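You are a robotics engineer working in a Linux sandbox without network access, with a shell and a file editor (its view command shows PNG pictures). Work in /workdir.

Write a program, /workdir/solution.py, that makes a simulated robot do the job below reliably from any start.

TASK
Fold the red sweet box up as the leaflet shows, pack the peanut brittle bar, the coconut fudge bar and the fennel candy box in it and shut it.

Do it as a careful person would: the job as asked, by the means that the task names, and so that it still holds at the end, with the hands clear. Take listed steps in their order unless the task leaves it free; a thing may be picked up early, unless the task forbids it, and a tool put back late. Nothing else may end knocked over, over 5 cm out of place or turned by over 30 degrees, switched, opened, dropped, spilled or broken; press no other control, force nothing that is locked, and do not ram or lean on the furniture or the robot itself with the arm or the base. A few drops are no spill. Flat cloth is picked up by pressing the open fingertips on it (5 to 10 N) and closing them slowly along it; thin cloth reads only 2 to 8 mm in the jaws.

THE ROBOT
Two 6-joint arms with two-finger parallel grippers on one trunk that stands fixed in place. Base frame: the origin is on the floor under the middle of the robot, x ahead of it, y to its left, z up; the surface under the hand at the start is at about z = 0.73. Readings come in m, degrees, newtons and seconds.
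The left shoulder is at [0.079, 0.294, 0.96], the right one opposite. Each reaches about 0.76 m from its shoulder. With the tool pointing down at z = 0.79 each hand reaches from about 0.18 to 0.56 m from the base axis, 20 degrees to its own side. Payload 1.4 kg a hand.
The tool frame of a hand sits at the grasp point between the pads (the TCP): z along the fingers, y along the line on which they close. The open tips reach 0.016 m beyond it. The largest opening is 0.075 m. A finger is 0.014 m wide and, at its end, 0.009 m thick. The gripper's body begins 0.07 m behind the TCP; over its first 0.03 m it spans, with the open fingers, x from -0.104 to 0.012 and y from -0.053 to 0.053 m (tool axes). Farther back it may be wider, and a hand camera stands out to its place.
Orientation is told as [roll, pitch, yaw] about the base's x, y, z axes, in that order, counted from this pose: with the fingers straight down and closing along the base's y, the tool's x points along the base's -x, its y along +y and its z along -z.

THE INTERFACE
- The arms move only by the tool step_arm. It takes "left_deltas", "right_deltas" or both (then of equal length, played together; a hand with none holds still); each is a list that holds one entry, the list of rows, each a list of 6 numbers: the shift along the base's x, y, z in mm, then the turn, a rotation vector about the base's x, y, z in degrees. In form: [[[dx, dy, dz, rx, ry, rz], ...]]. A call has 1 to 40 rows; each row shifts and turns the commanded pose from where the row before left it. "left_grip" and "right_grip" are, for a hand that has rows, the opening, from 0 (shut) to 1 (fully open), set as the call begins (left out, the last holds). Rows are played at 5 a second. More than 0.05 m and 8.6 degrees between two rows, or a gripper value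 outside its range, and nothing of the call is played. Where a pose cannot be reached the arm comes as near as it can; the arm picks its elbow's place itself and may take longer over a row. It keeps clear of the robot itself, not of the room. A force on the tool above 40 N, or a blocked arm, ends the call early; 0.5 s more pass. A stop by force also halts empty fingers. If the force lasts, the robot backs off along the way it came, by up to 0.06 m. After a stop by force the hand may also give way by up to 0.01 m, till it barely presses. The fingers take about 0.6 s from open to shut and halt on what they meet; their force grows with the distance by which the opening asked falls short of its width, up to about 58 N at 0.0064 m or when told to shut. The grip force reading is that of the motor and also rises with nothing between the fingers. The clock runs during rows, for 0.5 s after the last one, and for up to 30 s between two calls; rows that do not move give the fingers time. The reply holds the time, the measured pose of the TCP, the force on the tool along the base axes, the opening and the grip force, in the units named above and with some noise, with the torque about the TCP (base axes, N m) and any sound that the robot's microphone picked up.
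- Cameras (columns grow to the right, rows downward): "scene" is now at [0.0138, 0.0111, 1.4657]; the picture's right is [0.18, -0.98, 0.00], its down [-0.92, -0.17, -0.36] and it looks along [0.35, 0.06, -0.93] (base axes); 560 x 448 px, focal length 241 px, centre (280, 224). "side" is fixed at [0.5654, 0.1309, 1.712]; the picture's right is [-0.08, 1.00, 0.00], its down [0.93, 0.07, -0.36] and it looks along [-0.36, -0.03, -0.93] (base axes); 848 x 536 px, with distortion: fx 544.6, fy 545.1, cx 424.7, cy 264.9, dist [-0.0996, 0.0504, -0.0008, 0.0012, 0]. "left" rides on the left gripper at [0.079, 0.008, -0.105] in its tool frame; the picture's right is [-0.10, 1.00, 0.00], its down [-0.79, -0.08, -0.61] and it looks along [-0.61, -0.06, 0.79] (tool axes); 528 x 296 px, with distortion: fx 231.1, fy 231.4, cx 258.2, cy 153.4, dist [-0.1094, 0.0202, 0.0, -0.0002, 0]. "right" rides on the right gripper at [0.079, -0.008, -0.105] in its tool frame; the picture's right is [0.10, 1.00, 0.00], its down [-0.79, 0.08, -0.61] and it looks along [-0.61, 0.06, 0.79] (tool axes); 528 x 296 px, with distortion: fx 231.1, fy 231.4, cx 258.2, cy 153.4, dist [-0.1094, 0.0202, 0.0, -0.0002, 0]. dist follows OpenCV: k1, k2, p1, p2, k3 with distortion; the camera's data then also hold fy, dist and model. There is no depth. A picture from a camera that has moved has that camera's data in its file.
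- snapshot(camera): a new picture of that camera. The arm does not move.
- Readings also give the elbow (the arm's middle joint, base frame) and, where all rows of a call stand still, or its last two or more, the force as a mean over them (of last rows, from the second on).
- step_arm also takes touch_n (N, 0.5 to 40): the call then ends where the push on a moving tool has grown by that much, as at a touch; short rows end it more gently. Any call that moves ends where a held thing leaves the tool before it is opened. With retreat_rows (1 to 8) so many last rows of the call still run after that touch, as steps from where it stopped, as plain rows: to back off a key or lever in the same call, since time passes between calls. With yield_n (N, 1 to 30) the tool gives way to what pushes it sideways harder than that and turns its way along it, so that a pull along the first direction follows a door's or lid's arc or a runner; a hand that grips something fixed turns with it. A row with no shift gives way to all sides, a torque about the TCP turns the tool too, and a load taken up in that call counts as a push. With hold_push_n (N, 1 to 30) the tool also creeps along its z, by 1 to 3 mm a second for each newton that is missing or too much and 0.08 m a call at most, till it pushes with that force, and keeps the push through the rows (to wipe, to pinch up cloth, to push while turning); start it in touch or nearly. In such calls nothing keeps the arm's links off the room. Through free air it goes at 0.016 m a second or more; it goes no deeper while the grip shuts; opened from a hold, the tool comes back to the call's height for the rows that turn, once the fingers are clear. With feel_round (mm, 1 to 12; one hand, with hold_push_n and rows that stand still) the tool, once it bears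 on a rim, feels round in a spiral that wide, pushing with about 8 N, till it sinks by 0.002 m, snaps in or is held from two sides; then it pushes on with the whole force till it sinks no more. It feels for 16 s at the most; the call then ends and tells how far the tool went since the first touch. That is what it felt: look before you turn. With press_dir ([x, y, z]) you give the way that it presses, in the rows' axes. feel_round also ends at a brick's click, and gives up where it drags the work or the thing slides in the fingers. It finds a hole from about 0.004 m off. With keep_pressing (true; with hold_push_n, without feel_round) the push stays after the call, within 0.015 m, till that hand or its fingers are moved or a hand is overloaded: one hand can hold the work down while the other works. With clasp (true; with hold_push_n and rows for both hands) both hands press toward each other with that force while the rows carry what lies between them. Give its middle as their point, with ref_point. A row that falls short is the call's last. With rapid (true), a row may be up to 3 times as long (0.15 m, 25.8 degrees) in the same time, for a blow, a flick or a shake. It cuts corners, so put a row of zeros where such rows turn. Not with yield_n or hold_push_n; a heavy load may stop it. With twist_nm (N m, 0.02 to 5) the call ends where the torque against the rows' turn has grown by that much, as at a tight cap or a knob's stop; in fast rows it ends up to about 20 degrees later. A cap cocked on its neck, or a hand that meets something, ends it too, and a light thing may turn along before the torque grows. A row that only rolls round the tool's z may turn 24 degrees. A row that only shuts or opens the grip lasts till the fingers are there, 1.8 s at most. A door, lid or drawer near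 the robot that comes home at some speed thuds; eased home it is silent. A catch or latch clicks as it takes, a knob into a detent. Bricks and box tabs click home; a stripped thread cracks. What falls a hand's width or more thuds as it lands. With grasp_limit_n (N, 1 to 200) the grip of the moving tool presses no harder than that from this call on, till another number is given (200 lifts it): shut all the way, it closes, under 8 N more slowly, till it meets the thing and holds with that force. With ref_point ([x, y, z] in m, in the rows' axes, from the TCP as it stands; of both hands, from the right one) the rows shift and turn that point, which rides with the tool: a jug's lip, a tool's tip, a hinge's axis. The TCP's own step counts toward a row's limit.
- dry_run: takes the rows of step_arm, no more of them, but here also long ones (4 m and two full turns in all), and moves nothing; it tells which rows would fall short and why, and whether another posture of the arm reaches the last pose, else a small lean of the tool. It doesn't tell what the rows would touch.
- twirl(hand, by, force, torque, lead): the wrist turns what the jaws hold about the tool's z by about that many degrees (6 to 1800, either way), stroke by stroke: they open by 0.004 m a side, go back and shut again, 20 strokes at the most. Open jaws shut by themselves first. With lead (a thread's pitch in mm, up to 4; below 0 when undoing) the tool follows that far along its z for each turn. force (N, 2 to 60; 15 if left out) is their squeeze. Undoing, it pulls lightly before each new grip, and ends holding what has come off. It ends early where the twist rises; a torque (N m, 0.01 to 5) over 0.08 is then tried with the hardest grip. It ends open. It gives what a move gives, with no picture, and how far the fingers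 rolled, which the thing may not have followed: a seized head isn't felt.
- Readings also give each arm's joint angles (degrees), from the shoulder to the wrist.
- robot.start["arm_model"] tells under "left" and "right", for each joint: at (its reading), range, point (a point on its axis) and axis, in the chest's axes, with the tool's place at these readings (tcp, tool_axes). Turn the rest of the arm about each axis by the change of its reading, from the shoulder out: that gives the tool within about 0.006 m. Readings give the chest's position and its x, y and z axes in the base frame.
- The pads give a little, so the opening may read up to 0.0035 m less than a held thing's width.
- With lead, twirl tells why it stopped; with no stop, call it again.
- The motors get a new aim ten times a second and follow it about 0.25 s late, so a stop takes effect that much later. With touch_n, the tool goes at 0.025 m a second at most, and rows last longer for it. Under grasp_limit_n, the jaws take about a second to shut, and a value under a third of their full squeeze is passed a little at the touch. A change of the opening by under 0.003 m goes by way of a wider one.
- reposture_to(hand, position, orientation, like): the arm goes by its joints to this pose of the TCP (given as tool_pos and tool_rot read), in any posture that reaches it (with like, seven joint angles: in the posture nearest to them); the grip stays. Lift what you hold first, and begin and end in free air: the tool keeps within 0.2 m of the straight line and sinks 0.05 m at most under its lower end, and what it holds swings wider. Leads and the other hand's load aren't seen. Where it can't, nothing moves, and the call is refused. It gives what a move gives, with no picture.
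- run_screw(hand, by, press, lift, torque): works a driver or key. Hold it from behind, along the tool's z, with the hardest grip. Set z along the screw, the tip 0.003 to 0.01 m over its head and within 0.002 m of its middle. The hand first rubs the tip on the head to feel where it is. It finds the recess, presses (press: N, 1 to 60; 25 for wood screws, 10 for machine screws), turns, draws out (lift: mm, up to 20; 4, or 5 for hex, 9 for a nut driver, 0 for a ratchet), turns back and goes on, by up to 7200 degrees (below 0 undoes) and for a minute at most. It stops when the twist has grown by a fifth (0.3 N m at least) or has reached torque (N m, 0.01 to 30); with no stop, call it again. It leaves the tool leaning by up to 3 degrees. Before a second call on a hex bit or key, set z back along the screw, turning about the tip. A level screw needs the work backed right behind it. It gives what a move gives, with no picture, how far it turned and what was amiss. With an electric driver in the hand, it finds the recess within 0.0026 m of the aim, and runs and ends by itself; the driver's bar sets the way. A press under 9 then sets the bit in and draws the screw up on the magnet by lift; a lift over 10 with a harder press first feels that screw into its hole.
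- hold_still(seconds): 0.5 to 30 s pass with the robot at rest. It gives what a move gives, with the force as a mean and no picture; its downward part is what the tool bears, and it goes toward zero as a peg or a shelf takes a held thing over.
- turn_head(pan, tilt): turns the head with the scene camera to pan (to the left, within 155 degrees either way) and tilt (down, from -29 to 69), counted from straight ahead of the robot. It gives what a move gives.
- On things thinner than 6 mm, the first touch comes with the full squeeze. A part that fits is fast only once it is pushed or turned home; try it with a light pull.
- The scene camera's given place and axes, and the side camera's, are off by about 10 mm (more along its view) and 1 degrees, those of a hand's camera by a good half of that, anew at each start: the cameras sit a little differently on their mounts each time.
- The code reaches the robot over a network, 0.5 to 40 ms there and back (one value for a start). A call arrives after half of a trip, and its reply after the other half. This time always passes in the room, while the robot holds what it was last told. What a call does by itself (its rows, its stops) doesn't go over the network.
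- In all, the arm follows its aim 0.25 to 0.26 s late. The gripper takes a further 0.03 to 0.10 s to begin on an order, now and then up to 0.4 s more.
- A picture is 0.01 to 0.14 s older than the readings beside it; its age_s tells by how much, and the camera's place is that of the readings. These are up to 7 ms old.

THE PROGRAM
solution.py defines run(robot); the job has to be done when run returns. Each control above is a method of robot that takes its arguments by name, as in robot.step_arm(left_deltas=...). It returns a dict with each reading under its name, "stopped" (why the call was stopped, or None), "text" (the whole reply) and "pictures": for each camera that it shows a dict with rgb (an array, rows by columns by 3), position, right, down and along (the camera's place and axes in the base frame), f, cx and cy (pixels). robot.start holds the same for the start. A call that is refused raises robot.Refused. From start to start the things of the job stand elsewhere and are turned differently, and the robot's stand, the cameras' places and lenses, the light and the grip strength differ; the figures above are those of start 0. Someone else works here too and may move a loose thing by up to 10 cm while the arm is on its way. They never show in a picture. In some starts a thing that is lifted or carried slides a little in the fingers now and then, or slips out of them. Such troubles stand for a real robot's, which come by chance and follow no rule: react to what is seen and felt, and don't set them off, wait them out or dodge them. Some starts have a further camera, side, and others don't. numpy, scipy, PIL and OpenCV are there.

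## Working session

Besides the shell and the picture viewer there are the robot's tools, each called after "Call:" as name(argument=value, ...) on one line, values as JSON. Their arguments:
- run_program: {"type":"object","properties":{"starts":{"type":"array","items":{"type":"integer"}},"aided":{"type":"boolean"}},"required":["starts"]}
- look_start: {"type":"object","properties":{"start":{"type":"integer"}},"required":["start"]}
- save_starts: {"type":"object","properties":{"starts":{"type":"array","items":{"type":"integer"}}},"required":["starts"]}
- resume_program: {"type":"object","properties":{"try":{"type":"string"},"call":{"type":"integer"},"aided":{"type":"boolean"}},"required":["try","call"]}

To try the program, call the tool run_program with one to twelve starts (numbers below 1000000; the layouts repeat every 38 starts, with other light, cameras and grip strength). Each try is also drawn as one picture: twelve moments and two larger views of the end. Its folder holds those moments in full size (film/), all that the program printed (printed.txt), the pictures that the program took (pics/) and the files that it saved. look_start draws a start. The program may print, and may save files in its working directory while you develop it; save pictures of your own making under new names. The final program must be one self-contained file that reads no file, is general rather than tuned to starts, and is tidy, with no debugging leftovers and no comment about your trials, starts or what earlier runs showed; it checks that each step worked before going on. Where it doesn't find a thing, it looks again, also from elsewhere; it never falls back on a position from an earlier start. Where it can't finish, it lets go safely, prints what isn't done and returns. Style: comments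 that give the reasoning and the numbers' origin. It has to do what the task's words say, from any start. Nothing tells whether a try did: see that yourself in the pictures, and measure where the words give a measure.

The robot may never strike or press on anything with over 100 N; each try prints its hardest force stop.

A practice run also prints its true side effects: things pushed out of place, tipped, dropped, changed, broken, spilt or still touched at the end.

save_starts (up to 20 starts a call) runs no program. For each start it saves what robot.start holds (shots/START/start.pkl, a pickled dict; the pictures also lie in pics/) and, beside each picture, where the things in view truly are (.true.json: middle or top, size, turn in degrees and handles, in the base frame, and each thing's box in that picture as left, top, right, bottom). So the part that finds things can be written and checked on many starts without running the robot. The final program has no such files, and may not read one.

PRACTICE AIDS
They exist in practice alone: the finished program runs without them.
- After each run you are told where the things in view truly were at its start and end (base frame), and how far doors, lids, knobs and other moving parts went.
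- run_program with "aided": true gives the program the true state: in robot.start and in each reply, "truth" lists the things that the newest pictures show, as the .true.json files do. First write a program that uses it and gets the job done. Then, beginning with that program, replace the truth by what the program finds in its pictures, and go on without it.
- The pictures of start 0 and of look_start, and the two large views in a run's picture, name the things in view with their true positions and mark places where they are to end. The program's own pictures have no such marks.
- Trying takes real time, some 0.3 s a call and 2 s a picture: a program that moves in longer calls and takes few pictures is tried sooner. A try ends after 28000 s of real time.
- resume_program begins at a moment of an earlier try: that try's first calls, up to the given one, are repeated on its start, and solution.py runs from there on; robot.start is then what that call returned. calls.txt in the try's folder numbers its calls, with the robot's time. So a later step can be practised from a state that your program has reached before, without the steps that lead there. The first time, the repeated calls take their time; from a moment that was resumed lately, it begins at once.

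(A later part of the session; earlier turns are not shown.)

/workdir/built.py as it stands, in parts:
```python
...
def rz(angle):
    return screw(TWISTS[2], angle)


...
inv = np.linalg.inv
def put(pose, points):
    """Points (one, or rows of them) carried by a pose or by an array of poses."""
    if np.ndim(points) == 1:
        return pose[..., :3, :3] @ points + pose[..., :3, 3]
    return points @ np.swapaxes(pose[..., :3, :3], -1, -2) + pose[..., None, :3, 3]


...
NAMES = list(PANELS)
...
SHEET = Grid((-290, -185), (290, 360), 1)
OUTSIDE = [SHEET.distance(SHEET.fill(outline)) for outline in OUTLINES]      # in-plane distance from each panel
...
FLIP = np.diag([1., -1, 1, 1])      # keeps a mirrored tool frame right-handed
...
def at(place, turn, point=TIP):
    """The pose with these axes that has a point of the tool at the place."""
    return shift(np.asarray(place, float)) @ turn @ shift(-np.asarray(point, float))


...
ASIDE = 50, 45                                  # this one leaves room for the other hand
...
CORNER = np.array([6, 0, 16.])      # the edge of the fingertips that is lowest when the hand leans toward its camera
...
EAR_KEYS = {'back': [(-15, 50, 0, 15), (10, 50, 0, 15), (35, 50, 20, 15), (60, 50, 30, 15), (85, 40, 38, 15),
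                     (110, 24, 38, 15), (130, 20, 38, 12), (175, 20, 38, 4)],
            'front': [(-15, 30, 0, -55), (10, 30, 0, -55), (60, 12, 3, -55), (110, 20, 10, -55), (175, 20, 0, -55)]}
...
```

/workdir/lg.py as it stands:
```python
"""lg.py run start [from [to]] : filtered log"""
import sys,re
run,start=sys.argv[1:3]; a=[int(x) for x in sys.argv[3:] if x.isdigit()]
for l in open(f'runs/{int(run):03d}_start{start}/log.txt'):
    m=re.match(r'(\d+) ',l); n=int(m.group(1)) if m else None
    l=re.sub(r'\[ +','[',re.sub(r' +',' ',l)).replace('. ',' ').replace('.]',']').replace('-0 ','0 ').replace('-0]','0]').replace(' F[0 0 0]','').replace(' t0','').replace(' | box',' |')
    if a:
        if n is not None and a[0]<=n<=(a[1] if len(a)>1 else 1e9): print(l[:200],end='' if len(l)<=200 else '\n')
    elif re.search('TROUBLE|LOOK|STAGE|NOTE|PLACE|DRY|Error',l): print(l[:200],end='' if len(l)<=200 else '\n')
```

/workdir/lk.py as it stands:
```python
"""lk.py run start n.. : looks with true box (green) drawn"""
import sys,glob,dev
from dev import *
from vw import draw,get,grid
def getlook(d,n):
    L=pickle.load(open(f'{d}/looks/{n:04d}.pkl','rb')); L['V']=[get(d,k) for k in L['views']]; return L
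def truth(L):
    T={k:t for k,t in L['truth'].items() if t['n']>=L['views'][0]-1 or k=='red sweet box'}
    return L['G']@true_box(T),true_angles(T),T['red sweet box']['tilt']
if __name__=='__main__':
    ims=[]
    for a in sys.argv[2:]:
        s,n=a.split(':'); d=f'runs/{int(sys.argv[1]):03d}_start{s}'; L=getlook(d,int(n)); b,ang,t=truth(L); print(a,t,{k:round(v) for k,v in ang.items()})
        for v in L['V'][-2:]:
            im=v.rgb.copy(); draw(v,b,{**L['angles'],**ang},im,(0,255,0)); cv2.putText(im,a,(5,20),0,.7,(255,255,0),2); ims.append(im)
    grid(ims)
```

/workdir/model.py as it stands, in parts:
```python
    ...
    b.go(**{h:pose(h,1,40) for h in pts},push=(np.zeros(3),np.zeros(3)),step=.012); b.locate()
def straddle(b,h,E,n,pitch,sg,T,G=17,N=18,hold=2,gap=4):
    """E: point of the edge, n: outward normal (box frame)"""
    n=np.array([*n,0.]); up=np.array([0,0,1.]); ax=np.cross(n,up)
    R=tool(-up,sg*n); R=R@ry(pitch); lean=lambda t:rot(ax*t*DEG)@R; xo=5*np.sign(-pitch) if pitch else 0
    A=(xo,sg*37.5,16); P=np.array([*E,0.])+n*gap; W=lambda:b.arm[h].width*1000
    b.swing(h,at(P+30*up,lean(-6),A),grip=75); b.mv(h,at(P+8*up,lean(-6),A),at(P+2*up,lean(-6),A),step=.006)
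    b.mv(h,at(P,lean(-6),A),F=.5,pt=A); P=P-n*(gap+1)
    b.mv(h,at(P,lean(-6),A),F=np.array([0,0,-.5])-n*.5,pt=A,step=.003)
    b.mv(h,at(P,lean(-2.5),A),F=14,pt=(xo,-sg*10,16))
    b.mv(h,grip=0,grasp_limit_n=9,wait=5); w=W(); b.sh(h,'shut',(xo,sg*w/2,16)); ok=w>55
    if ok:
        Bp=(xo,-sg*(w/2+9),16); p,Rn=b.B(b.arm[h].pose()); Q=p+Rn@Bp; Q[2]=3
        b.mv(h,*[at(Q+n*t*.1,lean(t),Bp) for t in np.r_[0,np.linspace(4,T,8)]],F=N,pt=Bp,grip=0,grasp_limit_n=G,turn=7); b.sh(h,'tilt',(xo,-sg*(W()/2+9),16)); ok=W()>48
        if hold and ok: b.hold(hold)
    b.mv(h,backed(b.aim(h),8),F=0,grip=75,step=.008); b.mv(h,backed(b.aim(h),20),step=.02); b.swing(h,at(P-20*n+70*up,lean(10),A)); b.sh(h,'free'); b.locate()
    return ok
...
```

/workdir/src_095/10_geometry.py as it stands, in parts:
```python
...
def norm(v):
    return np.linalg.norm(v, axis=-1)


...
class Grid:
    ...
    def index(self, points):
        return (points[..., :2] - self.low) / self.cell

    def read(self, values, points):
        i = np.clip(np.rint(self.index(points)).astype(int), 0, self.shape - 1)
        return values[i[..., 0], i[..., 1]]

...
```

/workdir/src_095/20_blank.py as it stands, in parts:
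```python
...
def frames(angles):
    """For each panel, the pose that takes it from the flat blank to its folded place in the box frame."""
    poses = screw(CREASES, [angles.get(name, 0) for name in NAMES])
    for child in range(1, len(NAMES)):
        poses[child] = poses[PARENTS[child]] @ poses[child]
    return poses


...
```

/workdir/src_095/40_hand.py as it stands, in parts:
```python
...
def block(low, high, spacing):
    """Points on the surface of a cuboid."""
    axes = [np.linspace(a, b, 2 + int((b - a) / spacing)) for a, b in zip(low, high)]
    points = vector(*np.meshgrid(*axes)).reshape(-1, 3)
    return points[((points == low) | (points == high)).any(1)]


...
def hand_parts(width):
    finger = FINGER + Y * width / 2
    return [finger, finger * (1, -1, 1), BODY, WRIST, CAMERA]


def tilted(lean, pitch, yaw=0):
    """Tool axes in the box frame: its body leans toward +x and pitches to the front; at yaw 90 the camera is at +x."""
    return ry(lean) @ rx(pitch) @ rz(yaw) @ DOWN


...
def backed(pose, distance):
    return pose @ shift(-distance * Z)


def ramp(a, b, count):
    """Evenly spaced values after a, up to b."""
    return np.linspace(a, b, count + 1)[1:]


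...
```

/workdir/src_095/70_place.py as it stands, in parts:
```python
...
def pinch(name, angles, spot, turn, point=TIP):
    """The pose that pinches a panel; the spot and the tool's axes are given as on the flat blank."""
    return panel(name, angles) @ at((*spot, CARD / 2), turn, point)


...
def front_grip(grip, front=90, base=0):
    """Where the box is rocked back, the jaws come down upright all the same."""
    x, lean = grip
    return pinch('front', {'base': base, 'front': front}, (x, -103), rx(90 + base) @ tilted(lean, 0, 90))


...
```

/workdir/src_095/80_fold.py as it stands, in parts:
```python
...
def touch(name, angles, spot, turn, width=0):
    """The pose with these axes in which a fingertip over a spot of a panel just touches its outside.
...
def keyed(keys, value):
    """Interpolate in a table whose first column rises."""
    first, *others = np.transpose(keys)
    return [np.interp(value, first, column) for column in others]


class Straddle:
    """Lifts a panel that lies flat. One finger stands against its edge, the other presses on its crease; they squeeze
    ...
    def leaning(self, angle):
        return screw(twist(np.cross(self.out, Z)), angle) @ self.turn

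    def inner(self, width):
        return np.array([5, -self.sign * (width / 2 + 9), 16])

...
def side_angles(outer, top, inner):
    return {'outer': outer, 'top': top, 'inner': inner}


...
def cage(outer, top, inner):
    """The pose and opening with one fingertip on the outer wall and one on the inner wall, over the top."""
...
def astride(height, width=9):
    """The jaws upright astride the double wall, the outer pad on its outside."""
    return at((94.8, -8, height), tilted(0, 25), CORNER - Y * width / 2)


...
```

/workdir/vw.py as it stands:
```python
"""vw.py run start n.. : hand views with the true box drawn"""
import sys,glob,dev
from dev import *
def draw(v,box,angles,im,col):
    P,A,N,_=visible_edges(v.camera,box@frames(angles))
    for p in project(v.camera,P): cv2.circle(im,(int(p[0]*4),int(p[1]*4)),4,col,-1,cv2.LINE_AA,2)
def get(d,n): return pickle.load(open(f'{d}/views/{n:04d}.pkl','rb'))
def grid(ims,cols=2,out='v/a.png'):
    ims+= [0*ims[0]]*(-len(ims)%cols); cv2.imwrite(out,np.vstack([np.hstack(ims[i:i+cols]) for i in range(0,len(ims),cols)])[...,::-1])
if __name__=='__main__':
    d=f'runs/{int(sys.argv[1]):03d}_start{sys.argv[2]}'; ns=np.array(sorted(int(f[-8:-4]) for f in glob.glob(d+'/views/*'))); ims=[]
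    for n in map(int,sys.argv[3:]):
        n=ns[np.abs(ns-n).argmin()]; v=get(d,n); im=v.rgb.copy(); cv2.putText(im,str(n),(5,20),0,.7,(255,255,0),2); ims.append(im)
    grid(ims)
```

```bash
cd /workdir; python3 lg.py 95 1 715 800 | grep -v "travel:" | cut -c1-175 | head -60; python3 lg.py 95 1 | tail -12 | cut -c1-175
```

```text
715 1320s crease_side:2127 r [153 -1 92] err[1 -1 -2][0 0 0] w30.1 outer=46 |[0.5 -0.7 0.4]
716 1322s crease_side:2128 r [141 -5 50] err[2 -2 -2][-1 0 0] w30.1 |[0.5 -0.7 0.4]
717 1324s crease_side:2129 r [142 -6 48] err[2 -3 -4][-1 0 0] w9.8 outer=41 top=-2 inner=18 |[0.5 -0.7 0.3]
718 1325s shut_jaws:1457 r [142 -6 49] err[1 -4 -3][-1 0 0] w2.6 outer=45 inner=8 |[0.5 -0.7 0.1]
719 1327s bend:1452 r [150 -6 39] err[2 -4 -4][-1 0 0] F[2.3 0 -3.3] w3.8 outer=33 top=17 inner=21 |[0.5 -0.7 0.2]
720 1330s bend:1452 r [146 14 32] err[-11 16 16][0 13 -3] F[1 0 -5.9] w4.9 outer=19 top=52 |[-8.4 8.5 3.8] t1
722 1339s bend:1452 r [136 10 80] err[11 13 19][1 3 -2] w4.2 top=50 inner=23 base=13 |[-11.4 6.4 3 ] t13
723 1341s bend:1452 r [127 14 104] err[36 16 34][1 -2 -1] F[-2 0 0] w4.3 base=19 |[-14.1 6.1 4 ] t19
725 1350s bend:1452 r [136 10 86] err[6 13 27][1 3 -1] w3.5 outer=17 top=53 inner=19 base=14 |[-10.3 7 3 ] t14
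726 1351s crease_side:2137 r [151 20 77] err[22 23 19][6 -1 -6] w33.0 outer=14 top=32 inner=31 base=12 |[-13.7 12 6.4] t12
727 1353s crease_side:2138 r [180 -32 142] err[0 0 2][1 0 0] w33.5 outer=28 top=22 inner=21 base=8 |[-7.4 7.8 2.8] t8
733 1358s LOOK 2v 194 0.46 0.010 UNSOUND cpu14.0 [398.7 33.9 9.4] err [-12.1 5.1 2.6] {'wing': -12, 'base': -7} 
736 1374s LOOK 3v 291 0.51 0.029 UNSOUND cpu24.8 [398.6 30.8 9.4] err [-12.8 5.6 2.1] {'back ear': -4, 'inner': 13, 'wing': -12, 'base': -8} 
739 1402s LOOK 4v 334 0.41 0.035 UNSOUND cpu43.5 [397.6 28.8 9.4] err [-12.6 5.4 1.7] {'front': -16, 'flap': 8, 'back ear': -4, 'inner': -23, 'wing': -14, 'left wing': 7, 'bas
742 1434s LOOK 3v 293 0.47 0.013 UNSOUND cpu19.8 [397.6 26.8 8.4] err [-13 4.7 2.3] {'back ear': -4, 'left wing': 5, 'base': -8} 
745 1456s LOOK 4v 371 0.47 0.012 UNSOUND cpu32.7 [396.6 25.8 8.4] err [-13.8 4.6 1.6] {'back ear': -5, 'wing': -14, 'left wing': 8, 'base': -8} 
748 1488s LOOK 3v 292 0.51 0.007 UNSOUND cpu23.1 [396.6 25.8 8.4] err [-14.4 2.2 0.3] {'back ear': -7, 'inner': -10, 'wing': -12, 'left wing': 7, 'base': -8} 
751 1516s LOOK 4v 369 0.48 0.015 UNSOUND cpu41.9 [396.6 24.8 8.4] err [-12.3 3.7 1.5] {'flap': -13, 'back ear': -5, 'inner': -7, 'wing': -11, 'base': -8} 
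754 1548s LOOK 3v 240 0.44 0.017 UNSOUND cpu25.4 [396.7 24.9 8.4] err [-11 3.3 -0.5] {'inner': -13, 'wing': -13, 'base': -7} 
757 1576s LOOK 4v 351 0.48 0.016 UNSOUND cpu43.8 [396.7 24.9 8.4] err [-9.2 3.4 0.5] {'back ear': -4, 'wing': -12, 'left wing': 6, 'base': -7} 
757 1576s PRINT trouble: the box does not look as it should
757 1576s TROUBLE Trouble('the box does not look as it should') ['look:1353']
759 1608s retreat:695 l [46 -58 45] err[0 7 0][0 0 0] w2.8 |[7.9 0.8 -0.3] t8
760 1609s retreat:696 l [42 -61 47] err[-4 3 1][0 0 0] w25.2 base=0 |[5 2.8 0.7]
761 1611s retreat:700 l [79 -61 97] err[-3 3 1][0 0 0] w25.2 |[5 2.8 0.7]
770 1626s LOOK 2v 313 0.66 0.005 cpu7.9 [396.2 22.9 8.4] err [-2.5 -0.9 0.4] {'top': 4, 'wing': -12} WRONG
770 1626s TRY fold_side(1) 4
770 1626s PLACE [394.9 25.2 8.7] right [12]
773 1643s hold:1586 l [49 -60 45] err[-1 -1 -1][0 0 0] w33.7 |[2.5 0.9 -0.4]
774 1644s shut_jaws:1457 l [49 -59 45] err[-1 0 -1][0 0 0] w2.2 |[2.3 -0.1 0.6]
775 1645s bend:1452 l [50 -59 45] err[0 0 0][0 0 0] F[0 0 -2] w2.2 |[0.4 0.2 0.6]
776 1646s arrange:1621 l [50 -58 46] err[0 1 0][0 0 0] F[0 0 -8] w2.2 |[0.4 0.2 0.6]
779 1650s LOOK 1v 192 0.87 0.002 cpu0.1 [395.2 24.9 9.4] err [-0.5 1 -0.6] {} 
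782 1655s scoop:1958 r [162 0 79] err[0 0 -2][0 0 0] w49.9 |[0.5 -1 0.2]
783 1656s scoop:1959 r [160 0 75] err[-1 0 -2][0 0 0] w18.2 |[0.5 -1 0.2]
784 1657s shut_jaws:1457 r [159 -1 75] err[-2 -1 -2][0 1 0] w2.2 outer=30 top=25 inner=25 |[0.5 -1 0.2]
785 1660s bend:1452 r [100 0 113] err[19 0 1][0 -4 -1] F[-1 0 0] w2.2 outer=70 top=21 inner=15 wing=76 base=3 |[0.5 -1.1 0.4] t3
787 1666s bend:1452 r [155 -1 94] err[3 -1 -1][0 -1 0] w2.2 outer=39 top=16 inner=13 wing=42 |[0.5 -1.1 0.5] t3
788 1667s crease_side:2127 r [153 -1 92] err[1 -1 -3][-1 0 0] w30.1 top=21 inner=19 |[-0.3 0 0.8] t3
789 1669s crease_side:2128 r [140 -4 50] err[0 -1 -2][-1 0 0] w30.1 outer=31 |[-0.3 0.1 1 ] t2
790 1670s crease_side:2129 r [143 -4 48] err[3 -1 -4][-1 0 -1] w10.0 top=14 inner=10 |[-0.3 0.1 0.9] t2
791 1672s shut_jaws:1457 r [143 -4 48] err[3 -1 -4][0 -1 0] w3.0 outer=35 inner=0 |[-0.3 0.1 0.8] t2
792 1674s bend:1452 r [149 -3 39] err[2 -1 -3][-1 0 0] F[2.3 0 -3.3] w3.8 outer=25 top=43 |[-0.3 0.1 0.6] t2
793 1677s bend:1452 r [153 -1 15] err[-3 2 -1][0 2 0] F[1 0 -5.9] w2.5 outer=8 top=96 base=0 |[-2.1 1.4 1.1]
795 1686s bend:1452 r [129 -3 58] err[4 -1 -4][0 -1 -1] w2.1 outer=54 top=50 inner=2 |[-2.3 0.4 0.8]
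796 1688s bend:1452 r [100 -4 69] err[9 -1 -1][-1 -2 0] F[-2 0 0] w2.1 outer=81 top=27 wing=141 |[-2.3 0.4 0.9]
798 1697s bend:1452 r [125 -3 60] err[-5 0 1][0 1 0] w2.1 outer=56 top=46 |[-2.3 0.4 0.9]
799 1698s crease_side:2137 r [131 -1 61] err[1 1 2][0 0 0] w34.0 outer=42 inner=8 |[-2.3 0.4 1.2]
800 1700s crease_side:2138 r [181 -32 142] err[1 1 2][0 0 0] w34.1 back=84 top=48 inner=10 wing=83 |[-2.3 0.4 1.1]
891 2004s PLACE [390.2 34.3 0.4] right [8.5]
900 2020s LOOK 1v 178 0.71 0.043 UNSOUND cpu3.6 [388.1 34.9 1.4] err [-1.7 1.1 -0.1] {} 
903 2025s LOOK 2v 301 0.66 0.039 UNSOUND cpu7.0 [388.1 34.9 1.4] err [-1 1.6 -0.2] {} 
906 2034s LOOK 3v 475 0.69 0.046 UNSOUND cpu8.5 [388.1 34.9 1.4] err [-1.1 1 -0.3] {'wing': -113} 
909 2045s LOOK 3v 477 0.71 0.040 UNSOUND cpu9.7 [388.1 34.9 1.4] err [-0.7 0.5 -0.2] {'wing': -113} 
912 2056s LOOK 4v 619 0.69 0.040 UNSOUND cpu12.9 [388.1 34.9 1.4] err [-0.7 0.4 -0.3] {'wing': -114} 
915 2071s LOOK 3v 434 0.68 0.034 UNSOUND cpu7.6 [388.1 34.9 1.4] err [-0.9 -0.1 -0.3] {'wing': -113} 
918 2082s LOOK 4v 602 0.66 0.036 UNSOUND cpu12.7 [387.1 33.9 1.4] err [-1.8 1.1 -0.2] {'wing': -113} 
921 2097s LOOK 3v 395 0.69 0.037 UNSOUND cpu5.8 [387.1 33.9 1.4] err [-2.1 1.3 -0.2] {'wing': -113} 
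924 2106s LOOK 4v 547 0.73 0.030 UNSOUND cpu8.0 [387.1 33.9 1.4] err [-1.9 1.1 -0.2] {'wing': -113} 
927 2119s LOOK 3v 223 0.81 0.020 UNSOUND cpu3.8 [387.1 33.9 1.4] err [-1.8 0.3 0 ] {'wing': -113} 
927 2119s TROUBLE Trouble('the box does not look as it should') ['counted:128', 'fold_side:2225', 'straighten_back:2073', 'arrange:1624', 'look:1353']
```

```bash
cd /workdir; python3 lg.py 95 1 680 715 | cut -c1-150 | grep -v travel; grep -n "wing=" runs/095_start1/log.txt | cut -c1-150 | head -5; ls runs/095_start1/film; python3 lg.py 95 1 801 892 | cut -c1-150 | grep -E "LOOK|TRY|wing|TROUB"
```

```text
680 1259s play:1943 r [202 -8 55] err[0 -1 0][0 0 0] w74.4 frontear=88 backear=91 |[0.5 -0.6 0.2]
686 1265s LOOK 2v 368 0.81 0.002 cpu1.5 [389.2 24.9 7.4] err [-1.5 -1.2 -0.4] {} 
686 1265s TRY fold_side(1) 2
686 1265s PLACE [387.8 26.2 7 ] right [12]
687 1270s arrange:1621 l [47 -56 44] err[1 3 -1][0 0 0] F[0 0 -8] w2.4 |[1.5 1.2 0.4]
690 1276s play:1923 r [196 -13 7] err[1 -3 -1][-1 0 0] w74.5 |[1.5 1.2 -0.1]
691 1277s play:1924 r [232 -21 2] err[0 -3 2][-1 0 0] F[0 0 -0.5] w74.5 |[1.5 1.2 -0.1]
692 1278s play:1925 r [232 -21 1] err[5 -3 1][-1 -1 0] F[-0.5 0 -0.5] w74.9 |[1.5 1.2 -0.1]
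693 1279s play:1926 r [184 -15 4] err[5 -1 2][0 -1 0] F[0 0 -14] w74.4 R23 |[1.5 1.2 -0.1]
694 1281s play:1927 r [184 -15 4] err[5 -1 2][-1 -1 0] F[0 0 -14] w73.2 R24 |[1.5 1.2 -0.1]
695 1282s play:1934 r [150 -15 3] err[2 -3 0][-1 -1 0] F[0 0 -18] w70.4 R27 |[1.5 1.2 -0.1]
696 1284s play:1936 r [157 -12 2] err[4 0 -1][1 -1 -1] F[0 0 -18] w55.4 frontear=107 top=9 inner=50 R23 |[1.5 1.2 -0.1]
698 1288s play:1942 r [194 -13 42] err[6 -2 0][0 -1 0] w74.9 frontear=95 top=1 inner=29 |[-0.2 4.4 1 ]
699 1290s play:1943 r [203 -11 56] err[1 0 0][0 0 0] w74.9 back=91 frontear=88 |[-0.2 4.4 1 ]
705 1298s LOOK 2v 399 0.87 0.001 cpu1.5 [392.2 26.9 7.4] err [-0.5 0.7 0.3] {} 
705 1298s TRY fold_side(1) 3
705 1298s PLACE [392.8 27.5 7.7] right [12]
706 1302s arrange:1621 l [48 -58 44] err[2 6 -1][0 0 -1] F[0 0 -8] w2.4 |[0.5 -0.7 -0.3]
709 1306s scoop:1958 r [197 1 33] err[1 1 -1][0 0 0] w49.6 |[0.5 -0.7 0.3]
710 1308s scoop:1959 r [195 -1 31] err[2 -1 -2][0 0 0] w18.1 inner=32 |[0.5 -0.7 0 ]
711 1309s shut_jaws:1457 r [194 0 32] err[1 0 0][0 0 0] w1.9 top=4 inner=40 |[0.5 -0.7 0.3]
712 1313s bend:1452 r [87 1 113] err[7 1 1][0 -2 0] F[-1 0 0] w1.9 outer=86 top=0 inner=20 |[0.5 -0.7 0.3]
714 1319s bend:1452 r [153 0 95] err[1 0 0][0 0 0] w1.9 outer=50 inner=22 |[0.5 -0.7 0.2]
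715 1320s crease_side:2127 r [153 -1 92] err[1 -1 -2][0 0 0] w30.1 outer=46 |[0.5 -0.7 0.4]
201:279 472s play:1923 r [105  87   6] err[-1  0  0][0 0 0] F[0. 0. 0.] w74.9 back=9 wing=-2 | box[0.4 0.2 0.1] t0
225:311 526s travel:667 l [ 475 -305   50] err[ 0 -3 -2][0 0 0] F[0. 0. 0.] w41.4 wing=0 | box[-11.8 -21.    3. ] t21
572:732 1358s travel:667 r [ 85 -27 228] err[ 2  1 -1][0 0 0] F[0. 0. 0.] w74.9 inner=27 wing=12 | box[-5.5  6.7  1.7] t7
612:785 1660s bend:1452 r [100   0 113] err[19  0  1][ 0 -4 -1] F[-1.  0.  0.] w2.2 outer=70 top=21 inner=15 wing=76 base=3 | box[ 0.5 -1.1  0.4] t3
613:787 1666s bend:1452 r [155  -1  94] err[ 3 -1 -1][ 0 -1  0] F[0. 0. 0.] w2.2 outer=39 top=16 inner=13 wing=42 | box[ 0.5 -1.1  0.5] t3
00_0s.png
01_56s.png
02_107s.png
03_181s.png
04_292s.png
05_447s.png
06_733s.png
07_913s.png
08_1131s.png
09_1400s.png
10_1758s.png
11_2119s.png
806 1706s LOOK 2v 361 0.74 0.023 UNSOUND cpu10.3 [396.2 27.9 9.4] err [-0.9 0 0.5] {'lid': 4, 'wing': -72} 
809 1720s LOOK 3v 495 0.75 0.031 UNSOUND cpu15.5 [396.2 28.9 9.4] err [0 0.2 0.5] {'wing': -72} 
812 1737s LOOK 4v 647 0.76 0.039 UNSOUND cpu20.0 [396.2 28.9 9.4] err [0.3 0.6 0.3] {'wing': -72} 
815 1759s LOOK 3v 475 0.73 0.052 UNSOUND cpu16.1 [396.2 28.9 9.4] err [-0.4 -0.5 0.6] {'front': -5, 'wing': -72} 
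818 1777s LOOK 4v 597 0.71 0.041 UNSOUND cpu19.0 [396.2 28.9 9.4] err [-0.4 0.5 0.2] {'inner': 12, 'wing': -72} 
821 1798s LOOK 3v 551 0.75 0.019 UNSOUND cpu8.9 [396.2 28.9 9.4] err [-1.5 -0.3 0.2] {'front ear': -4, 'inner': 11, 'wing': -72} 
824 1809s LOOK 4v 698 0.69 0.022 UNSOUND cpu13.6 [396.2 28.9 9.4] err [-0.4 -0.6 0.4] {'wing': -72} 
827 1824s LOOK 3v 522 0.75 0.026 UNSOUND cpu8.7 [396.2 28.9 9.4] err [0.2 -1.2 0.5] {'front ear': 4, 'wing': -72} 
830 1835s LOOK 4v 693 0.74 0.022 UNSOUND cpu19.6 [396.2 28.9 9.4] err [-0.2 -0.8 0.4] {'wing': -72} 
830 1835s TROUBLE Trouble('the box does not look as it should') ['look:1353']
843 1877s LOOK 2v 308 0.70 0.012 cpu6.7 [396.2 27.9 9.4] err [-2.9 1.5 0.1] {'wing': -108} WRONG
843 1877s TRY fold_side(1) 5
854 1901s LOOK 1v 204 0.77 0.070 UNSOUND cpu1.9 [390.1 34.9 0.4] err [0.2 1.4 -0.1] {'wing': -108} 
857 1906s LOOK 2v 371 0.72 0.059 UNSOUND cpu3.2 [390.1 34.9 0.4] err [-0.6 -0.7 0.2] {'back': -4, 'lid': 4, 'wing': -108} 
860 1913s LOOK 3v 478 0.64 0.091 UNSOUND cpu5.1 [390.1 34.9 0.4] err [-1 0.8 -0.2] {'inner': 4, 'wing': -108} 
863 1923s LOOK 3v 451 0.62 0.096 UNSOUND cpu7.7 [390.1 33.9 0.4] err [-2.2 -0.3 0.3] {'front ear': -6, 'wing': -107} 
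866 1933s LOOK 4v 654 0.67 0.075 UNSOUND cpu10.4 [390.1 33.9 0.4] err [-1.6 0.1 0.3] {'wing': -107} 
869 1945s LOOK 3v 523 0.77 0.040 UNSOUND cpu3.7 [390.1 33.9 0.4] err [-1.2 1.2 0.2] {} 
872 1951s LOOK 4v 645 0.71 0.042 UNSOUND cpu10.5 [390.1 33.9 0.4] err [-0.5 1.8 -0.1] {'wing': -107} 
875 1964s LOOK 3v 477 0.74 0.058 UNSOUND cpu7.8 [390.1 32.9 0.4] err [-2 2 -0.2] {'front ear': -5, 'wing': -107} 
878 1974s LOOK 4v 640 0.72 0.059 UNSOUND cpu9.1 [390.1 32.9 0.4] err [-1.7 1.8 -0.2] {'wing': -107} 
881 1984s LOOK 3v 497 0.77 0.046 UNSOUND cpu5.5 [390.1 32.9 0.4] err [-1.9 0.6 0.2] {'wing': -107} 
881 1984s TROUBLE Trouble('the box does not look as it should') ['counted:128', 'fold_side:2225', 'straighten_back:2073', 'arrange:1624', 'look:1353']
891 2004s LOOK 1v 166 0.76 0.002 cpu1.9 [391.1 32.9 0.4] err [-1.4 -0.9 0 ] {'wing': -113} WRONG
891 2004s TRY fold_side(1) 6
```

```bash
cd /workdir; OMP_NUM_THREADS=1 python3 t44.py 95 1:736 1:906; cat t44.py | head -20
```

```text
from lk import *
ims=[]
for a in sys.argv[2:]:
    s,n=a.split(':'); L=getlook(f'runs/{int(sys.argv[1]):03d}_start{s}',int(n)); b,ang,t=truth(L); A={**L['angles'],**ang}; fit=Fit(L['V'],b,A,BOX_SPREAD,np.full(len(NAMES),.5)); poses=fit.box@frames(fit.angles)
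    for v in L['V'][-2:]:
        c=project(v.camera,put(fit.box,30*Z)); k=2.2; M=np.array([[k,0,320-k*c[0]],[0,k,184-k*c[1]]]); im=cv2.warpAffine(np.clip(v.rgb*1.8,0,255).astype(np.uint8),M,(640,368),flags=cv2.INTER_CUBIC)
        P,Ac,N,_=visible_edges(v.camera,poses); off,fall=find_edges(v.redness,v.camera,P,Ac,2,25)
        for p,o,f,s in zip(project(v.camera,P)*k+M[:,2],off,fall,v.sees(P)):
            if s: cv2.circle(im,(int(p[0]*4),int(p[1]*4)),5,(0,255,0) if f>.15 and abs(o)<1.5 else (0,255,255),-1,cv2.LINE_AA,2)
        cv2.putText(im,a,(5,20),0,.7,(255,255,0),2); ims.append(im)
grid(ims)
```

View /workdir/v/a.png

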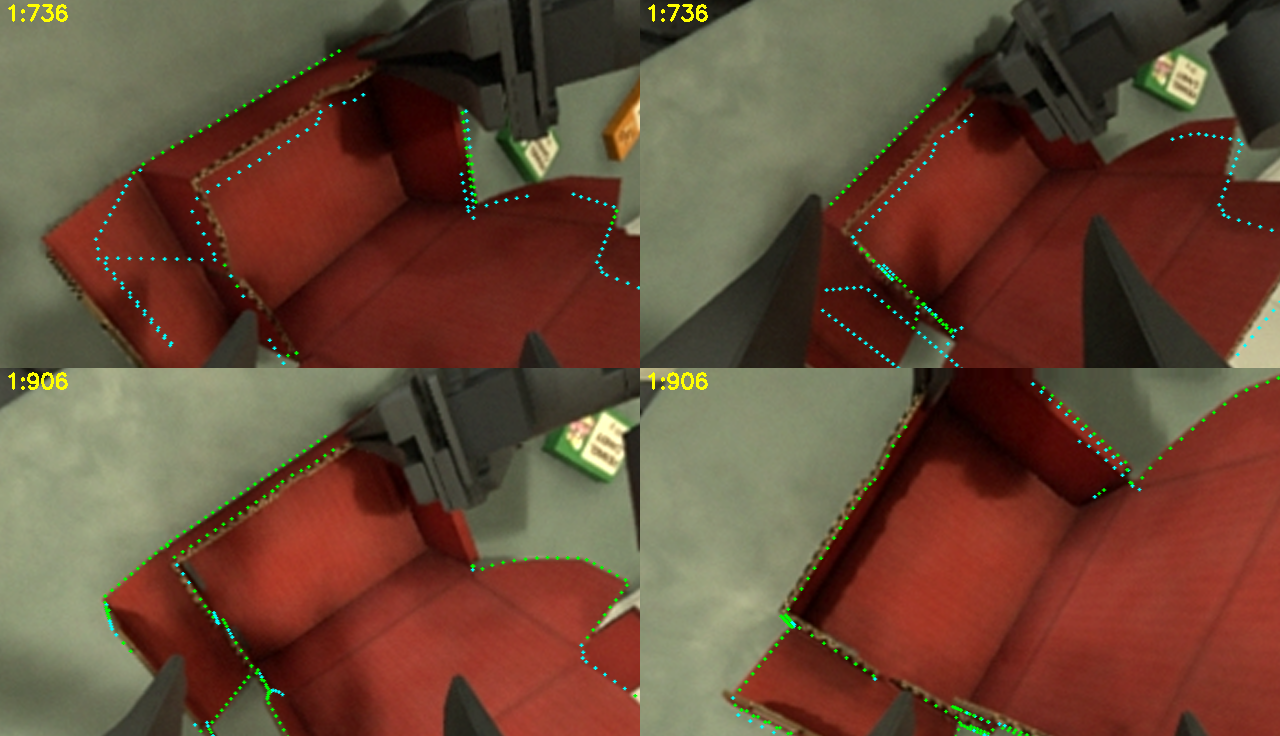

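```bash
cd /workdir; cat > t68.py <<'E'
from dev import *
def wing_d(poses,w,A):
    pts=put(np.array(poses),np.vstack([block((-104,-53,-100),(12,53,-70),6),*hand_parts(w)])); out=[]
    for n in ('wing','lid','back'):
        i=NAMES.index(n); flat=put(inv(frames(A)[i]),pts); out.append(np.hypot(np.maximum(SHEET.read(OUTSIDE[i],flat),0),flat[...,2]-1.5).min()-1.5)
    return min(out)
holder=put(np.diag([-1.,1,1,1])@front_grip(ASIDE)@FLIP,np.vstack(hand_parts(3)))
def other(poses,w): return cKDTree(holder).query(put(np.array(poses),np.vstack(hand_parts(w))))[0].min()
A={'front':90,'back':90}
def sp(total,reach,outer,y,p): r=(total-outer)/2; return pinch('inner',side_angles(outer,r,r),(165.1+reach,y),tilted(90,p))
def tp(o,t,y,p,d=160): return pinch('top',side_angles(o,t,0),(d,y),tilted(90,p),CORNER)
for y,p in ((0,30),(-10,30),(-20,30),(-10,36)):
    P=[sp(t,40,o,y,p) for o,t in ramp((0,45),(92,104),10)]; print('side',y,p,round(wing_d(P,3,A)),round(other(P,3)))
for y,p in ((-8,22),(-20,22),(-28,22),(-20,27)):
    P=[tp(*a,y,p) for a in np.vstack([ramp((47,3),(35,35),4),ramp((35,35),(10,95),8),ramp((10,95),(60,45),8),ramp((60,45),(91,15),8)])]; print('top',y,p,round(wing_d(P,3,A)),round(other(P,3)))
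for a in ((50,43,13),(70,46,15),(90,43,13),(91,62,17),(91,77,62)):
    P,w=cage(*a); print('cage',a,round(wing_d([P],w,A)),round(other([P],w)))
print('astride',wing_d([astride(22)],9,A),other([astride(22)],9),wing_d([backed(astride(22),75)],9,A))
for t in (0,20,44):
    S=Straddle((228.4,-15),X,rz(-5)@tilted(0,25),44); P=at(S.edge-68*X,S.leaning(t),S.inner(55)); print('straddle',t,wing_d([P],55,A),other([P],55))
for wall in ('back','front'):
    e=1 if wall=='back' else -1
    P=[touch(wall+' ear',{wall:88,wall+' ear':a},(137,75*e),tilted(*keyed(EAR_KEYS[wall],a))) for a in np.arange(-15,153,10)]
    print(wall,[round(wing_d([p],0,A)) for p in P],[round(other([p],0)) for p in P])
E
OMP_NUM_THREADS=1 python3 t68.py; for s in 3 4 6 8 10 11 14 22; do echo -n "$s: "; sed '/STAGE fold_wing/,$d' runs/095_start$s/log.txt | grep -oE "^[0-9]+ [0-9]+s [a-z_]+.* L?wing=[-0-9]+" | sed -E 's/^([0-9]+) [0-9]+s ([a-z_]+).* (L?wing=[-0-9]+)/\1 \2 \3;/' | tr '\n' ' '; echo; done
```

```text
side 0 30 39 45
side -10 30 44 45
side -20 30 50 45
side -10 36 56 45
top -8 22 -1 43
top -20 22 8 42
top -28 22 16 41
top -20 27 19 41
cage (50, 43, 13) 50 177
cage (70, 46, 15) 39 141
cage (90, 43, 13) 22 112
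cage (91, 62, 17) 5 99
cage (91, 77, 62) 2 92
astride 2.151313935668675 79.09586597345263 46.85761298386946
straddle 0 12.896904095796339 188.1161386281133
straddle 20 8.857164068583515 124.66954748264492
straddle 44 8.857164068583508 47.239637093731304
back [27, 29, 29, 27, 26, 26, 25, 24, 17, 18, 24, 20, 16, 12, 7, 2, -1] [216, 213, 210, 206, 201, 196, 189, 181, 173, 165, 150, 133, 115, 100, 90, 84, 77]
front [93, 87, 79, 70, 59, 47, 37, 27, 19, 15, 11, 9, 8, 5, 2, -1, -1] [145, 148, 150, 146, 134, 121, 109, 96, 87, 84, 79, 74, 68, 61, 54, 48, 43]
3: 240 play wing=-3; 248 play wing=-1; 
4: 212 play wing=-2; 678 travel wing=0; 
6: 224 play wing=-2; 628 shut_jaws wing=0; 
8: 259 play wing=-2; 283 travel wing=0; 867 transfer Lwing=-4; 869 transfer Lwing=-1; 
10: 211 play wing=-2; 448 travel wing=0; 
11: 228 play wing=-2; 
14: 235 play wing=-2; 
22: 232 play Lwing=-2; 448 travel Lwing=0; 
```

```bash
cd /workdir; cat > t69.py <<'E'
import re,glob,numpy as np,collections,sys
R=collections.defaultdict(list)
for f in glob.glob(f'runs/{sys.argv[1]}_start*/log.txt'):
    stage=''
    for l in open(f):
        if 'STAGE' in l: stage=l.split()[3].split('(')[0]
        m=re.match(r'(\d+) \d+s (\w+):(\d+) [rl] .*?err\[(.*?)\]\[(.*?)\] F\[(.*?)\]',l)
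        if m:
            e=np.array((m.group(4)+' '+m.group(5)).split(),float); R[m.group(2),stage if m.group(2)=='bend' else '',round(np.linalg.norm(np.array(m.group(6).split(),float))) if m.group(2)=='bend' else ''].append((np.linalg.norm(e*(1,1,1,3,3,3)),f.split('_')[1].split('/')[0][5:]+':'+m.group(1)))
for k,v in sorted(R.items()):
    v.sort(); a=np.array([x[0] for x in v]); print(*k,len(v),np.percentile(a,[50,90]).round(),' '.join(f'{x[0]:.0f}@{x[1]}' for x in v[-3:] if x[0]>16))
E
python3 t69.py 095
```

```text
arrange   166 [3. 6.] 17@7:255 26@7:284
bend fold_back 0 9 [6. 7.] 
bend fold_back 2 27 [2. 7.] 
bend fold_back 5 22 [5. 7.] 
bend fold_back 9 9 [21. 22.] 22@22:301 22@8:381 23@4:251
bend fold_ear 2 22 [2. 4.] 
bend fold_flap 0 7 [4. 6.] 
bend fold_flap 6 7 [4. 6.] 
bend fold_front 0 11 [2. 6.] 
bend fold_front 5 22 [ 6. 19.] 20@4:140 21@14:167 22@8:198
bend fold_front 7 11 [13. 19.] 18@3:181 19@1:223 21@22:169
bend fold_side 0 68 [5. 8.] 28@1:722 32@1:725
bend fold_side 1 19 [8. 9.] 23@1:785
bend fold_side 2 43 [6. 9.] 18@22:646 53@1:723
bend fold_side 4 19 [6. 8.] 
bend fold_side 6 19 [ 7. 11.] 47@1:720
bend fold_wing 2 14 [3. 6.] 
bend pack 2 5 [2. 4.] 
carry   230 [ 5. 15.] 22@22:298 23@8:200 23@4:248
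crease_side   95 [3. 7.] 45@1:726
fold_ear   288 [ 5. 11.] 25@22:327 27@22:328
fold_flap   14 [4. 6.] 
fold_wing   144 [ 6. 13.] 18@6:784 24@22:822 28@14:815
hold   81 [3. 6.] 
insist   101 [ 8. 13.] 31@10:811 31@10:810 31@10:812
overfold   22 [ 5. 19.] 19@4:141 21@14:168 21@8:199
play   621 [4. 9.] 24@6:568 24@8:246 29@1:148
press_home   33 [10. 29.] 31@10:809 90@14:914 100@14:915
press_side   2 [5. 5.] 
press_tabs   234 [ 6. 11.] 18@11:507 22@3:610 22@3:609
release   76 [3. 5.] 
retreat   276 [3. 6.] 30@7:295 41@4:311 55@4:312
roll_side   152 [ 6. 11.] 17@3:768
scoop   82 [3. 6.] 
shove   242 [ 6. 15.] 37@0:204 43@8:153 50@0:179
shut_jaws   159 [3. 6.] 
straighten_back   11 [3. 6.] 
transfer   330 [3. 7.] 23@11:383 28@11:384
travel   1715 [3. 5.] 43@8:310 44@8:334 101@14:917
tuck_lid   81 [ 8. 12.] 
```

```bash
cd /workdir; python3 lg.py 95 14 790 830 | grep -v travel | cut -c1-140 | sed 's/^\([0-9]*\) [0-9]*s /\1 /' | head -36; echo;  python3 lg.py 95 22 812 845 | grep -v travel | cut -c1-140| sed 's/^\([0-9]*\) [0-9]*s /\1 /' | head -20
```

```text
790 insist:603 r [120 40 123] err[-7 -4 1][0 1 1] F[-1 -2.7 0 ] w55.0 |[2.1 1.5 -0.9] t1
791 insist:603 r [120 42 124] err[-7 -3 2][0 1 1] F[-0.5 -1.4 0 ] w55.0 wing=14 |[2.1 1.5 -0.9] t1
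792 insist:603 r [121 46 125] err[-6 1 3][1 1 1] F[-0.2 -0.5 0 ] w54.9 back=91 wing=11 |[2.1 1.5 -0.9] t1
793 fold_wing:2262 r [121 41 124] err[5 13 2][3 0 -1] F[-0.4 -0.4 0 ] w54.8 wing=17 |[2.1 1.5 -0.9] t1
794 insist:603 r [117 32 122] err[1 4 0][1 0 0] F[-2.4 -2 0 ] w54.8 wing=31 |[2.1 1.5 -0.9] t1
795 insist:603 r [115 28 122] err[-1 0 0][1 0 0] F[-3 -2.5 0 ] w54.8 wing=38 |[2.1 1.5 -0.9] t1
796 fold_wing:2262 r [86 25 124] err[1 1 -4][0 -1 0] F[-3.9 0 0 ] w55.0 lid=3 wing=97 |[1.1 3.5 0 ] t1
797 fold_wing:2262 r [52 48 130] err[-1 8 1][2 0 0] F[-2.8 2.8 0 ] w55.1 lid=-5 wing=156 |[-0.9 4.5 1 ]
798 insist:603 r [52 45 130] err[-2 5 1][1 0 0] F[-1.3 1.3 0 ] w55.1 wing=153 |[-0.9 4.5 1 ]
799 insist:603 r [54 41 129] err[0 1 0][-1 -1 0] F[-0.3 0.3 0 ] w55.1 wing=148 |[-0.9 4.5 1 ]
800 fold_wing:2264 r [51 71 127] err[9 4 4][0 0 -1] w6.2 lid=0 wing=172 |[-0.9 4.5 1 ]
802 fold_wing:2266 r [44 65 121] err[2 -2 -2][-1 0 0] w59.6 wing=138 |[-0.9 4.5 1 ]
803 fold_wing:2267 r [117 57 123] err[0 0 0][0 0 0] w59.8 wing=101 |[-0.9 4.5 0.6]
804 fold_wing:2268 r [153 59 143] err[0 0 1][0 0 0] w59.8 back=86 |[-0.9 4.5 0.6]
810 LOOK 2v 339 0.68 0.000 cpu8.3 [388.8 1.7 0.9] err [-1.1 -0.1 0 ] {'wing': -102} WRONG
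810 TRY fold_wing(1) 2
810 PLACE [388.7 2.9 0.9] right [12]
811 arrange:1621 l [45 -57 44] err[3 0 -2][-1 -1 -1] F[0 0 -8] w2.6 |[1.1 0.1 0 ]
814 fold_wing:2258 r [115 119 124] err[0 -1 -1][-1 0 0] w54.4 |[1.1 0.1 0 ]
815 fold_wing:2262 r [120 23 121] err[-7 -20 -1][-6 1 1] F[-1.4 -3.8 0 ] w54.4 |[1.1 0.1 -0.1]
816 insist:603 r [125 42 121] err[-2 -1 -1][0 0 0] F[0.2 0.4 0 ] w54.4 |[1.1 0.1 -0.1]
817 fold_wing:2262 r [117 29 122] err[1 2 0][0 0 0] F[0.3 0.3 0 ] w54.4 |[1.1 0.1 -0.1]
818 fold_wing:2262 r [86 20 125] err[0 -3 -2][-1 -1 0] F[0.5 0 0 ] w54.4 |[1.1 0.1 0 ]
819 fold_wing:2262 r [55 34 124] err[1 -4 -5][-2 0 0] F[0.3 -0.3 0 ] w54.7 wing=140 |[1.1 0.1 0 ]
820 insist:603 r [54 38 126] err[0 -1 -3][-1 0 0] F[-0.5 0.5 0 ] w54.7 lid=-2 wing=143 |[1.1 0.1 0 ]
821 fold_wing:2264 r [48 67 123] err[6 2 0][0 0 0] w6.2 lid=2 wing=172 |[1.1 0.1 0 ]
823 fold_wing:2266 r [43 63 122] err[1 -2 -1][0 0 0] w59.9 lid=-1 wing=137 |[1.1 0.1 0 ]
824 fold_wing:2267 r [116 54 122] err[-1 -1 -2][0 0 0] w59.9 wing=103 |[1.1 0.1 -0.4]
825 fold_wing:2268 r [153 57 141] err[0 0 -1][0 0 0] w59.9 back=84 |[1.1 0.1 -0.4]

812 arrange:1621 l [50 -58 42] err[0 1 -3][0 0 0] F[0 0 -8] w2.7 |[-1.5 0 1.2]
815 LOOK 1v 166 0.68 0.000 cpu1.6 [434.7 164.7 -4.1] err [0.4 2.4 0.2] {} 
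818 LOOK 2v 319 0.65 0.001 cpu3.2 [434.7 164.7 -4.1] err [-0.2 1.4 0.2] {'back': -6, 'wing': 4} 
821 fold_wing:2258 r [116 132 119] err[-2 1 3][0 0 0] w55.1 |[0.2 -1.4 -0.2]
822 fold_wing:2262 r [126 44 108] err[-1 -15 -15][-3 -2 1] F[-1.4 -3.8 0 ] w55.0 wing=13 |[1.3 -3.4 -1.4] t1
823 insist:603 r [126 48 109] err[-2 -11 -14][-3 -2 0] F[-0.6 -1.6 0 ] w55.0 wing=8 |[1.3 -3.4 -1.4] t1
824 insist:603 r [126 57 117] err[-1 -1 -6][-1 -1 0] w54.8 back=91 wing=1 |[0.3 -3.4 -1.4] t1
825 fold_wing:2262 r [120 51 124] err[4 9 -1][1 0 -1] w55.1 wing=5 |[0.3 -3.4 -1.4] t1
826 insist:603 r [117 47 123] err[1 5 -1][1 0 -1] F[-1.2 -1 0 ] w55.1 wing=9 |[0.3 -3.4 -1.4] t1
827 insist:603 r [116 46 123] err[0 3 -2][0 0 0] F[-1.8 -1.5 0 ] w55.1 |[0.3 -3.4 -1.4] t1
828 fold_wing:2262 r [82 47 136] err[-3 8 6][2 0 -1] F[-2.3 0 0 ] w55.1 lid=8 wing=7 |[0.3 -3.4 -1.2] t1
829 insist:603 r [82 47 136] err[-4 8 6][2 0 -1] F[-1.2 0 0 ] w55.1 |[0.3 -3.4 -1.2] t1
830 insist:603 r [81 46 136] err[-5 7 5][2 0 0] w55.1 |[0.3 -3.4 -1.2] t1
831 insist:603 r [88 51 133] err[2 12 3][1 0 -1] F[1.5 0 0 ] w55.1 lid=6 |[0.3 -3.4 -1.2] t1
832 fold_wing:2262 r [56 56 130] err[3 1 -1][-1 -1 -1] F[1 -1 0] w55.1 wing=4 |[0.3 -3.4 -1.2] t1
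833 fold_wing:2264 r [36 78 123] err[-6 -3 2][0 0 0] w0.0 lid=1 wing=1 |[0.3 -3.4 -1.2] t1
835 fold_wing:2266 r [41 87 124] err[-1 6 3][1 0 0] w60.4 lid=8 |[0.3 -3.4 -1.2] t1
836 fold_wing:2267 r [117 80 125] err[0 10 4][2 0 -1] w60.4 lid=5 wing=5 |[0.3 -3.4 -1.2] t1
837 fold_wing:2268 r [154 78 140] err[2 3 0][0 0 0] w60.5 lid=1 wing=1 |[0.3 -3.4 -1.2] t1
843 LOOK 2v 284 0.64 0.056 UNSOUND cpu7.8 [432.7 164.7 -5.1] err [-1.3 -2.2 0.3] {'lid': 5} 
```

```bash
cd /workdir; for s in 0 3 4 6 7 8 10 11 14 22 34; do grep -E "WRONG" runs/095_start$s/log.txt | sed -E "s/^([0-9]+) [0-9]+s LOOK /$s:\1 /; s/cpu.* err//; s/WRONG//; s/  +/ /g" ; done | cut -c1-130; echo; for s in 0 1 3 4 6 7 8 10 11 14 22 34; do echo -n "$s:$(grep -c LOOK runs/095_start$s/log.txt)/$(grep -c UNSOUND runs/095_start$s/log.txt) "; done; echo; cat t45.py; cat lk.py | head -20
```

```text
3:762 2v 258 0.75 0.000 [-0.5 1. 0.4] {'front ear': -8} 
3:784 2v 292 0.78 0.001 [-0.8 0.4 0.6] {'front ear': -6, 'top': 23} 
4:155 2v 543 0.91 0.000 [-0.7 -0.5 0.1] {'front': -119, 'front ear': 18} 
4:547 1v 202 0.82 0.000 [-0. -1.8 0.5] {'front': 14} 
4:885 3v 402 0.66 0.001 [0.8 0.3 0.3] {'lid': 59, 'flap': 13} 
6:887 2v 393 0.78 0.003 [-0.4 2.8 0.6] {'lid': -12, 'flap': 9} 
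7:247 3v 485 0.73 0.001 [-0.9 -0.2 0.1] {'front': 12, 'back': -10, 'base': -10} 
7:261 2v 297 0.91 0.009 [-0.9 1.6 -0.2] {'left front ear': -18, 'left back ear': 6, 'left outer': 4} 
7:279 2v 305 0.93 0.001 [-0.2 -0.5 -0.2] {'left front ear': -18, 'left back ear': 4, 'left outer': 4} 
7:287 1v 143 0.83 0.000 [-0.1 0.5 -0.5] {'left front ear': -18, 'left back ear': 6, 'left outer': 7, 'left inner': -5} 
7:317 2v 345 0.95 0.002 [ 0.1 0.1 -0. ] {'left front ear': -9} 
8:651 2v 319 0.80 0.002 [ 0.7 0.9 -0.5] {'front ear': -4, 'left front ear': -4, 'left inner': 10} 
10:806 2v 352 0.74 0.001 [-1.8 1.6 0.4] {'lid': -10, 'flap': 8} 
14:810 2v 339 0.68 0.000 [-1.1 -0.1 0. ] {'wing': -102} 
22:155 1v 305 0.82 0.014 [2.5 5.5 0.5] {'front': -5} 
22:905 1v 146 0.78 0.004 [1.8 2.3 1.2] {'wing': 46} 
22:927 2v 336 0.68 0.002 [1.3 0.9 0.5] {'wing': 47} 

0:12/0 1:82/40 3:49/2 4:62/16 6:53/4 7:25/6 8:64/12 10:49/6 11:45/0 14:53/3 22:62/8 34:17/0 
"""tracker on saved looks: t45.py run [mode]  mode: plain | box | crease"""
from lk import *
import built
track=[c.cell_contents for c in Job.track.__closure__ if getattr(c.cell_contents,'__name__','')=='track'][0]
run=int(sys.argv[1]); mode=sys.argv[2]; part=int(sys.argv[3]); rng=np.random.default_rng(0); N=bad=uns=0; t0=time.process_time()
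for i,f in enumerate(sorted(glob.glob(f'runs/{run:03d}_*/looks/*.pkl'))):
    d=f.split('/looks')[0]; n=int(f[-8:-4]); tag=f'{d[14:]}:{n}'
    if (tag not in sys.argv[4:]) if sys.argv[4:] else i%2!=part: continue
    L=getlook(d,n); b,ang,t=truth(L)
    if 'changed' in L:
        H=pickle.load(open(glob.glob(d+'/st/*survey.pkl')[0],'rb'))['hands']
        for v in L['V']: v.blind=v.blind|grown(shadow(H[v.side]['mount'],*hand_parts(v.width)[:3]),3)
        for k in ('','left '):
            if L['locked'].count(-1 if k else 1): L['angles']|={k+'top':81,k+'inner':99}
    job=Job.__new__(Job); job.box=L['box']; job.angles=dict(L['angles']); job.locked=L['locked']; job.packed=list(L['packed'])
    job.sweets={k:moved(L['G']@true_sweet(k,L['truth']),Z*(L['truth'][k]['centre'][2]*1000-730-SWEETS[k][0][2]/2)) for k in SWEETS if k in L['truth']}
    job.outcomes=L.get('outcomes') if 'outcomes' in L else [L['changed']] if L['changed'] else []
    if 'changed' in L:
        if job.angles['left inner']>90 and 'left inner' in L['changed']: job.outcomes.append({'left outer':52,'left top':45,'left inner':68})
        if job.angles['front']==87: job.outcomes.append({'front ear':0,'left front ear':0}); job.angles|={'front ear':-21,'left front ear':-21}
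    job.free_hands=lambda:[s for s,h in L['hold'].items() if not h[0]]
    if mode=='box': job.box=job.box@lying(*rng.uniform(-1,1,3)*(70,70,25))
    if mode=='crease':
        c=[k for k in job.in_doubt() if 'top' not in k]
        if not c: continue
        k=rng.choice(c); job.angles[k]=np.clip(job.angles[k]+rng.choice([-1,1])*rng.uniform(25,50),-20,120); tag+=f' {k}={job.angles[k]:.0f}'
    t1=time.process_time(); fit=track(job,L['V']); e=errors(fit.box,fit.angles,L['G'],{k:t for k,t in L['truth'].items() if t['n']>=L['views'][0]-1 or k=='red sweet box'})
    big={k:(round(v),round(fit.doubt[6+NAMES.index(k)]),round(float(fit.support[k]),1)) for k,v in e[1].items() if abs(v)>6}; w=bool(big) or norm(e[0][:2])>4 or abs(e[0][2])>1.5; N+=1; bad+=w and fit.sound; uns+=not fit.sound
    if w or not fit.sound or sys.argv[4:]: print(tag,'' if fit.sound else 'UNSOUND',fit.matched,f'{fit.share:.2f} {fit.stray:.4f}',e[0],big,f'cpu{time.process_time()-t1:.1f}')
print(N,'looks',bad,'wrong',uns,'unsound cpu',round(time.process_time()-t0))
"""lk.py run start n.. : looks with true box (green) drawn"""
import sys,glob,dev
from dev import *
from vw import draw,get,grid
def getlook(d,n):
    L=pickle.load(open(f'{d}/looks/{n:04d}.pkl','rb')); L['V']=[get(d,k) for k in L['views']]; return L
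def truth(L):
    T={k:t for k,t in L['truth'].items() if t['n']>=L['views'][0]-1 or k=='red sweet box'}
    return L['G']@true_box(T),true_angles(T),T['red sweet box']['tilt']
if __name__=='__main__':
    ims=[]
    for a in sys.argv[2:]:
        s,n=a.split(':'); d=f'runs/{int(sys.argv[1]):03d}_start{s}'; L=getlook(d,int(n)); b,ang,t=truth(L); print(a,t,{k:round(v) for k,v in ang.items()})
        for v in L['V'][-2:]:
            im=v.rgb.copy(); draw(v,b,{**L['angles'],**ang},im,(0,255,0)); cv2.putText(im,a,(5,20),0,.7,(255,255,0),2); ims.append(im)
    grid(ims)
```

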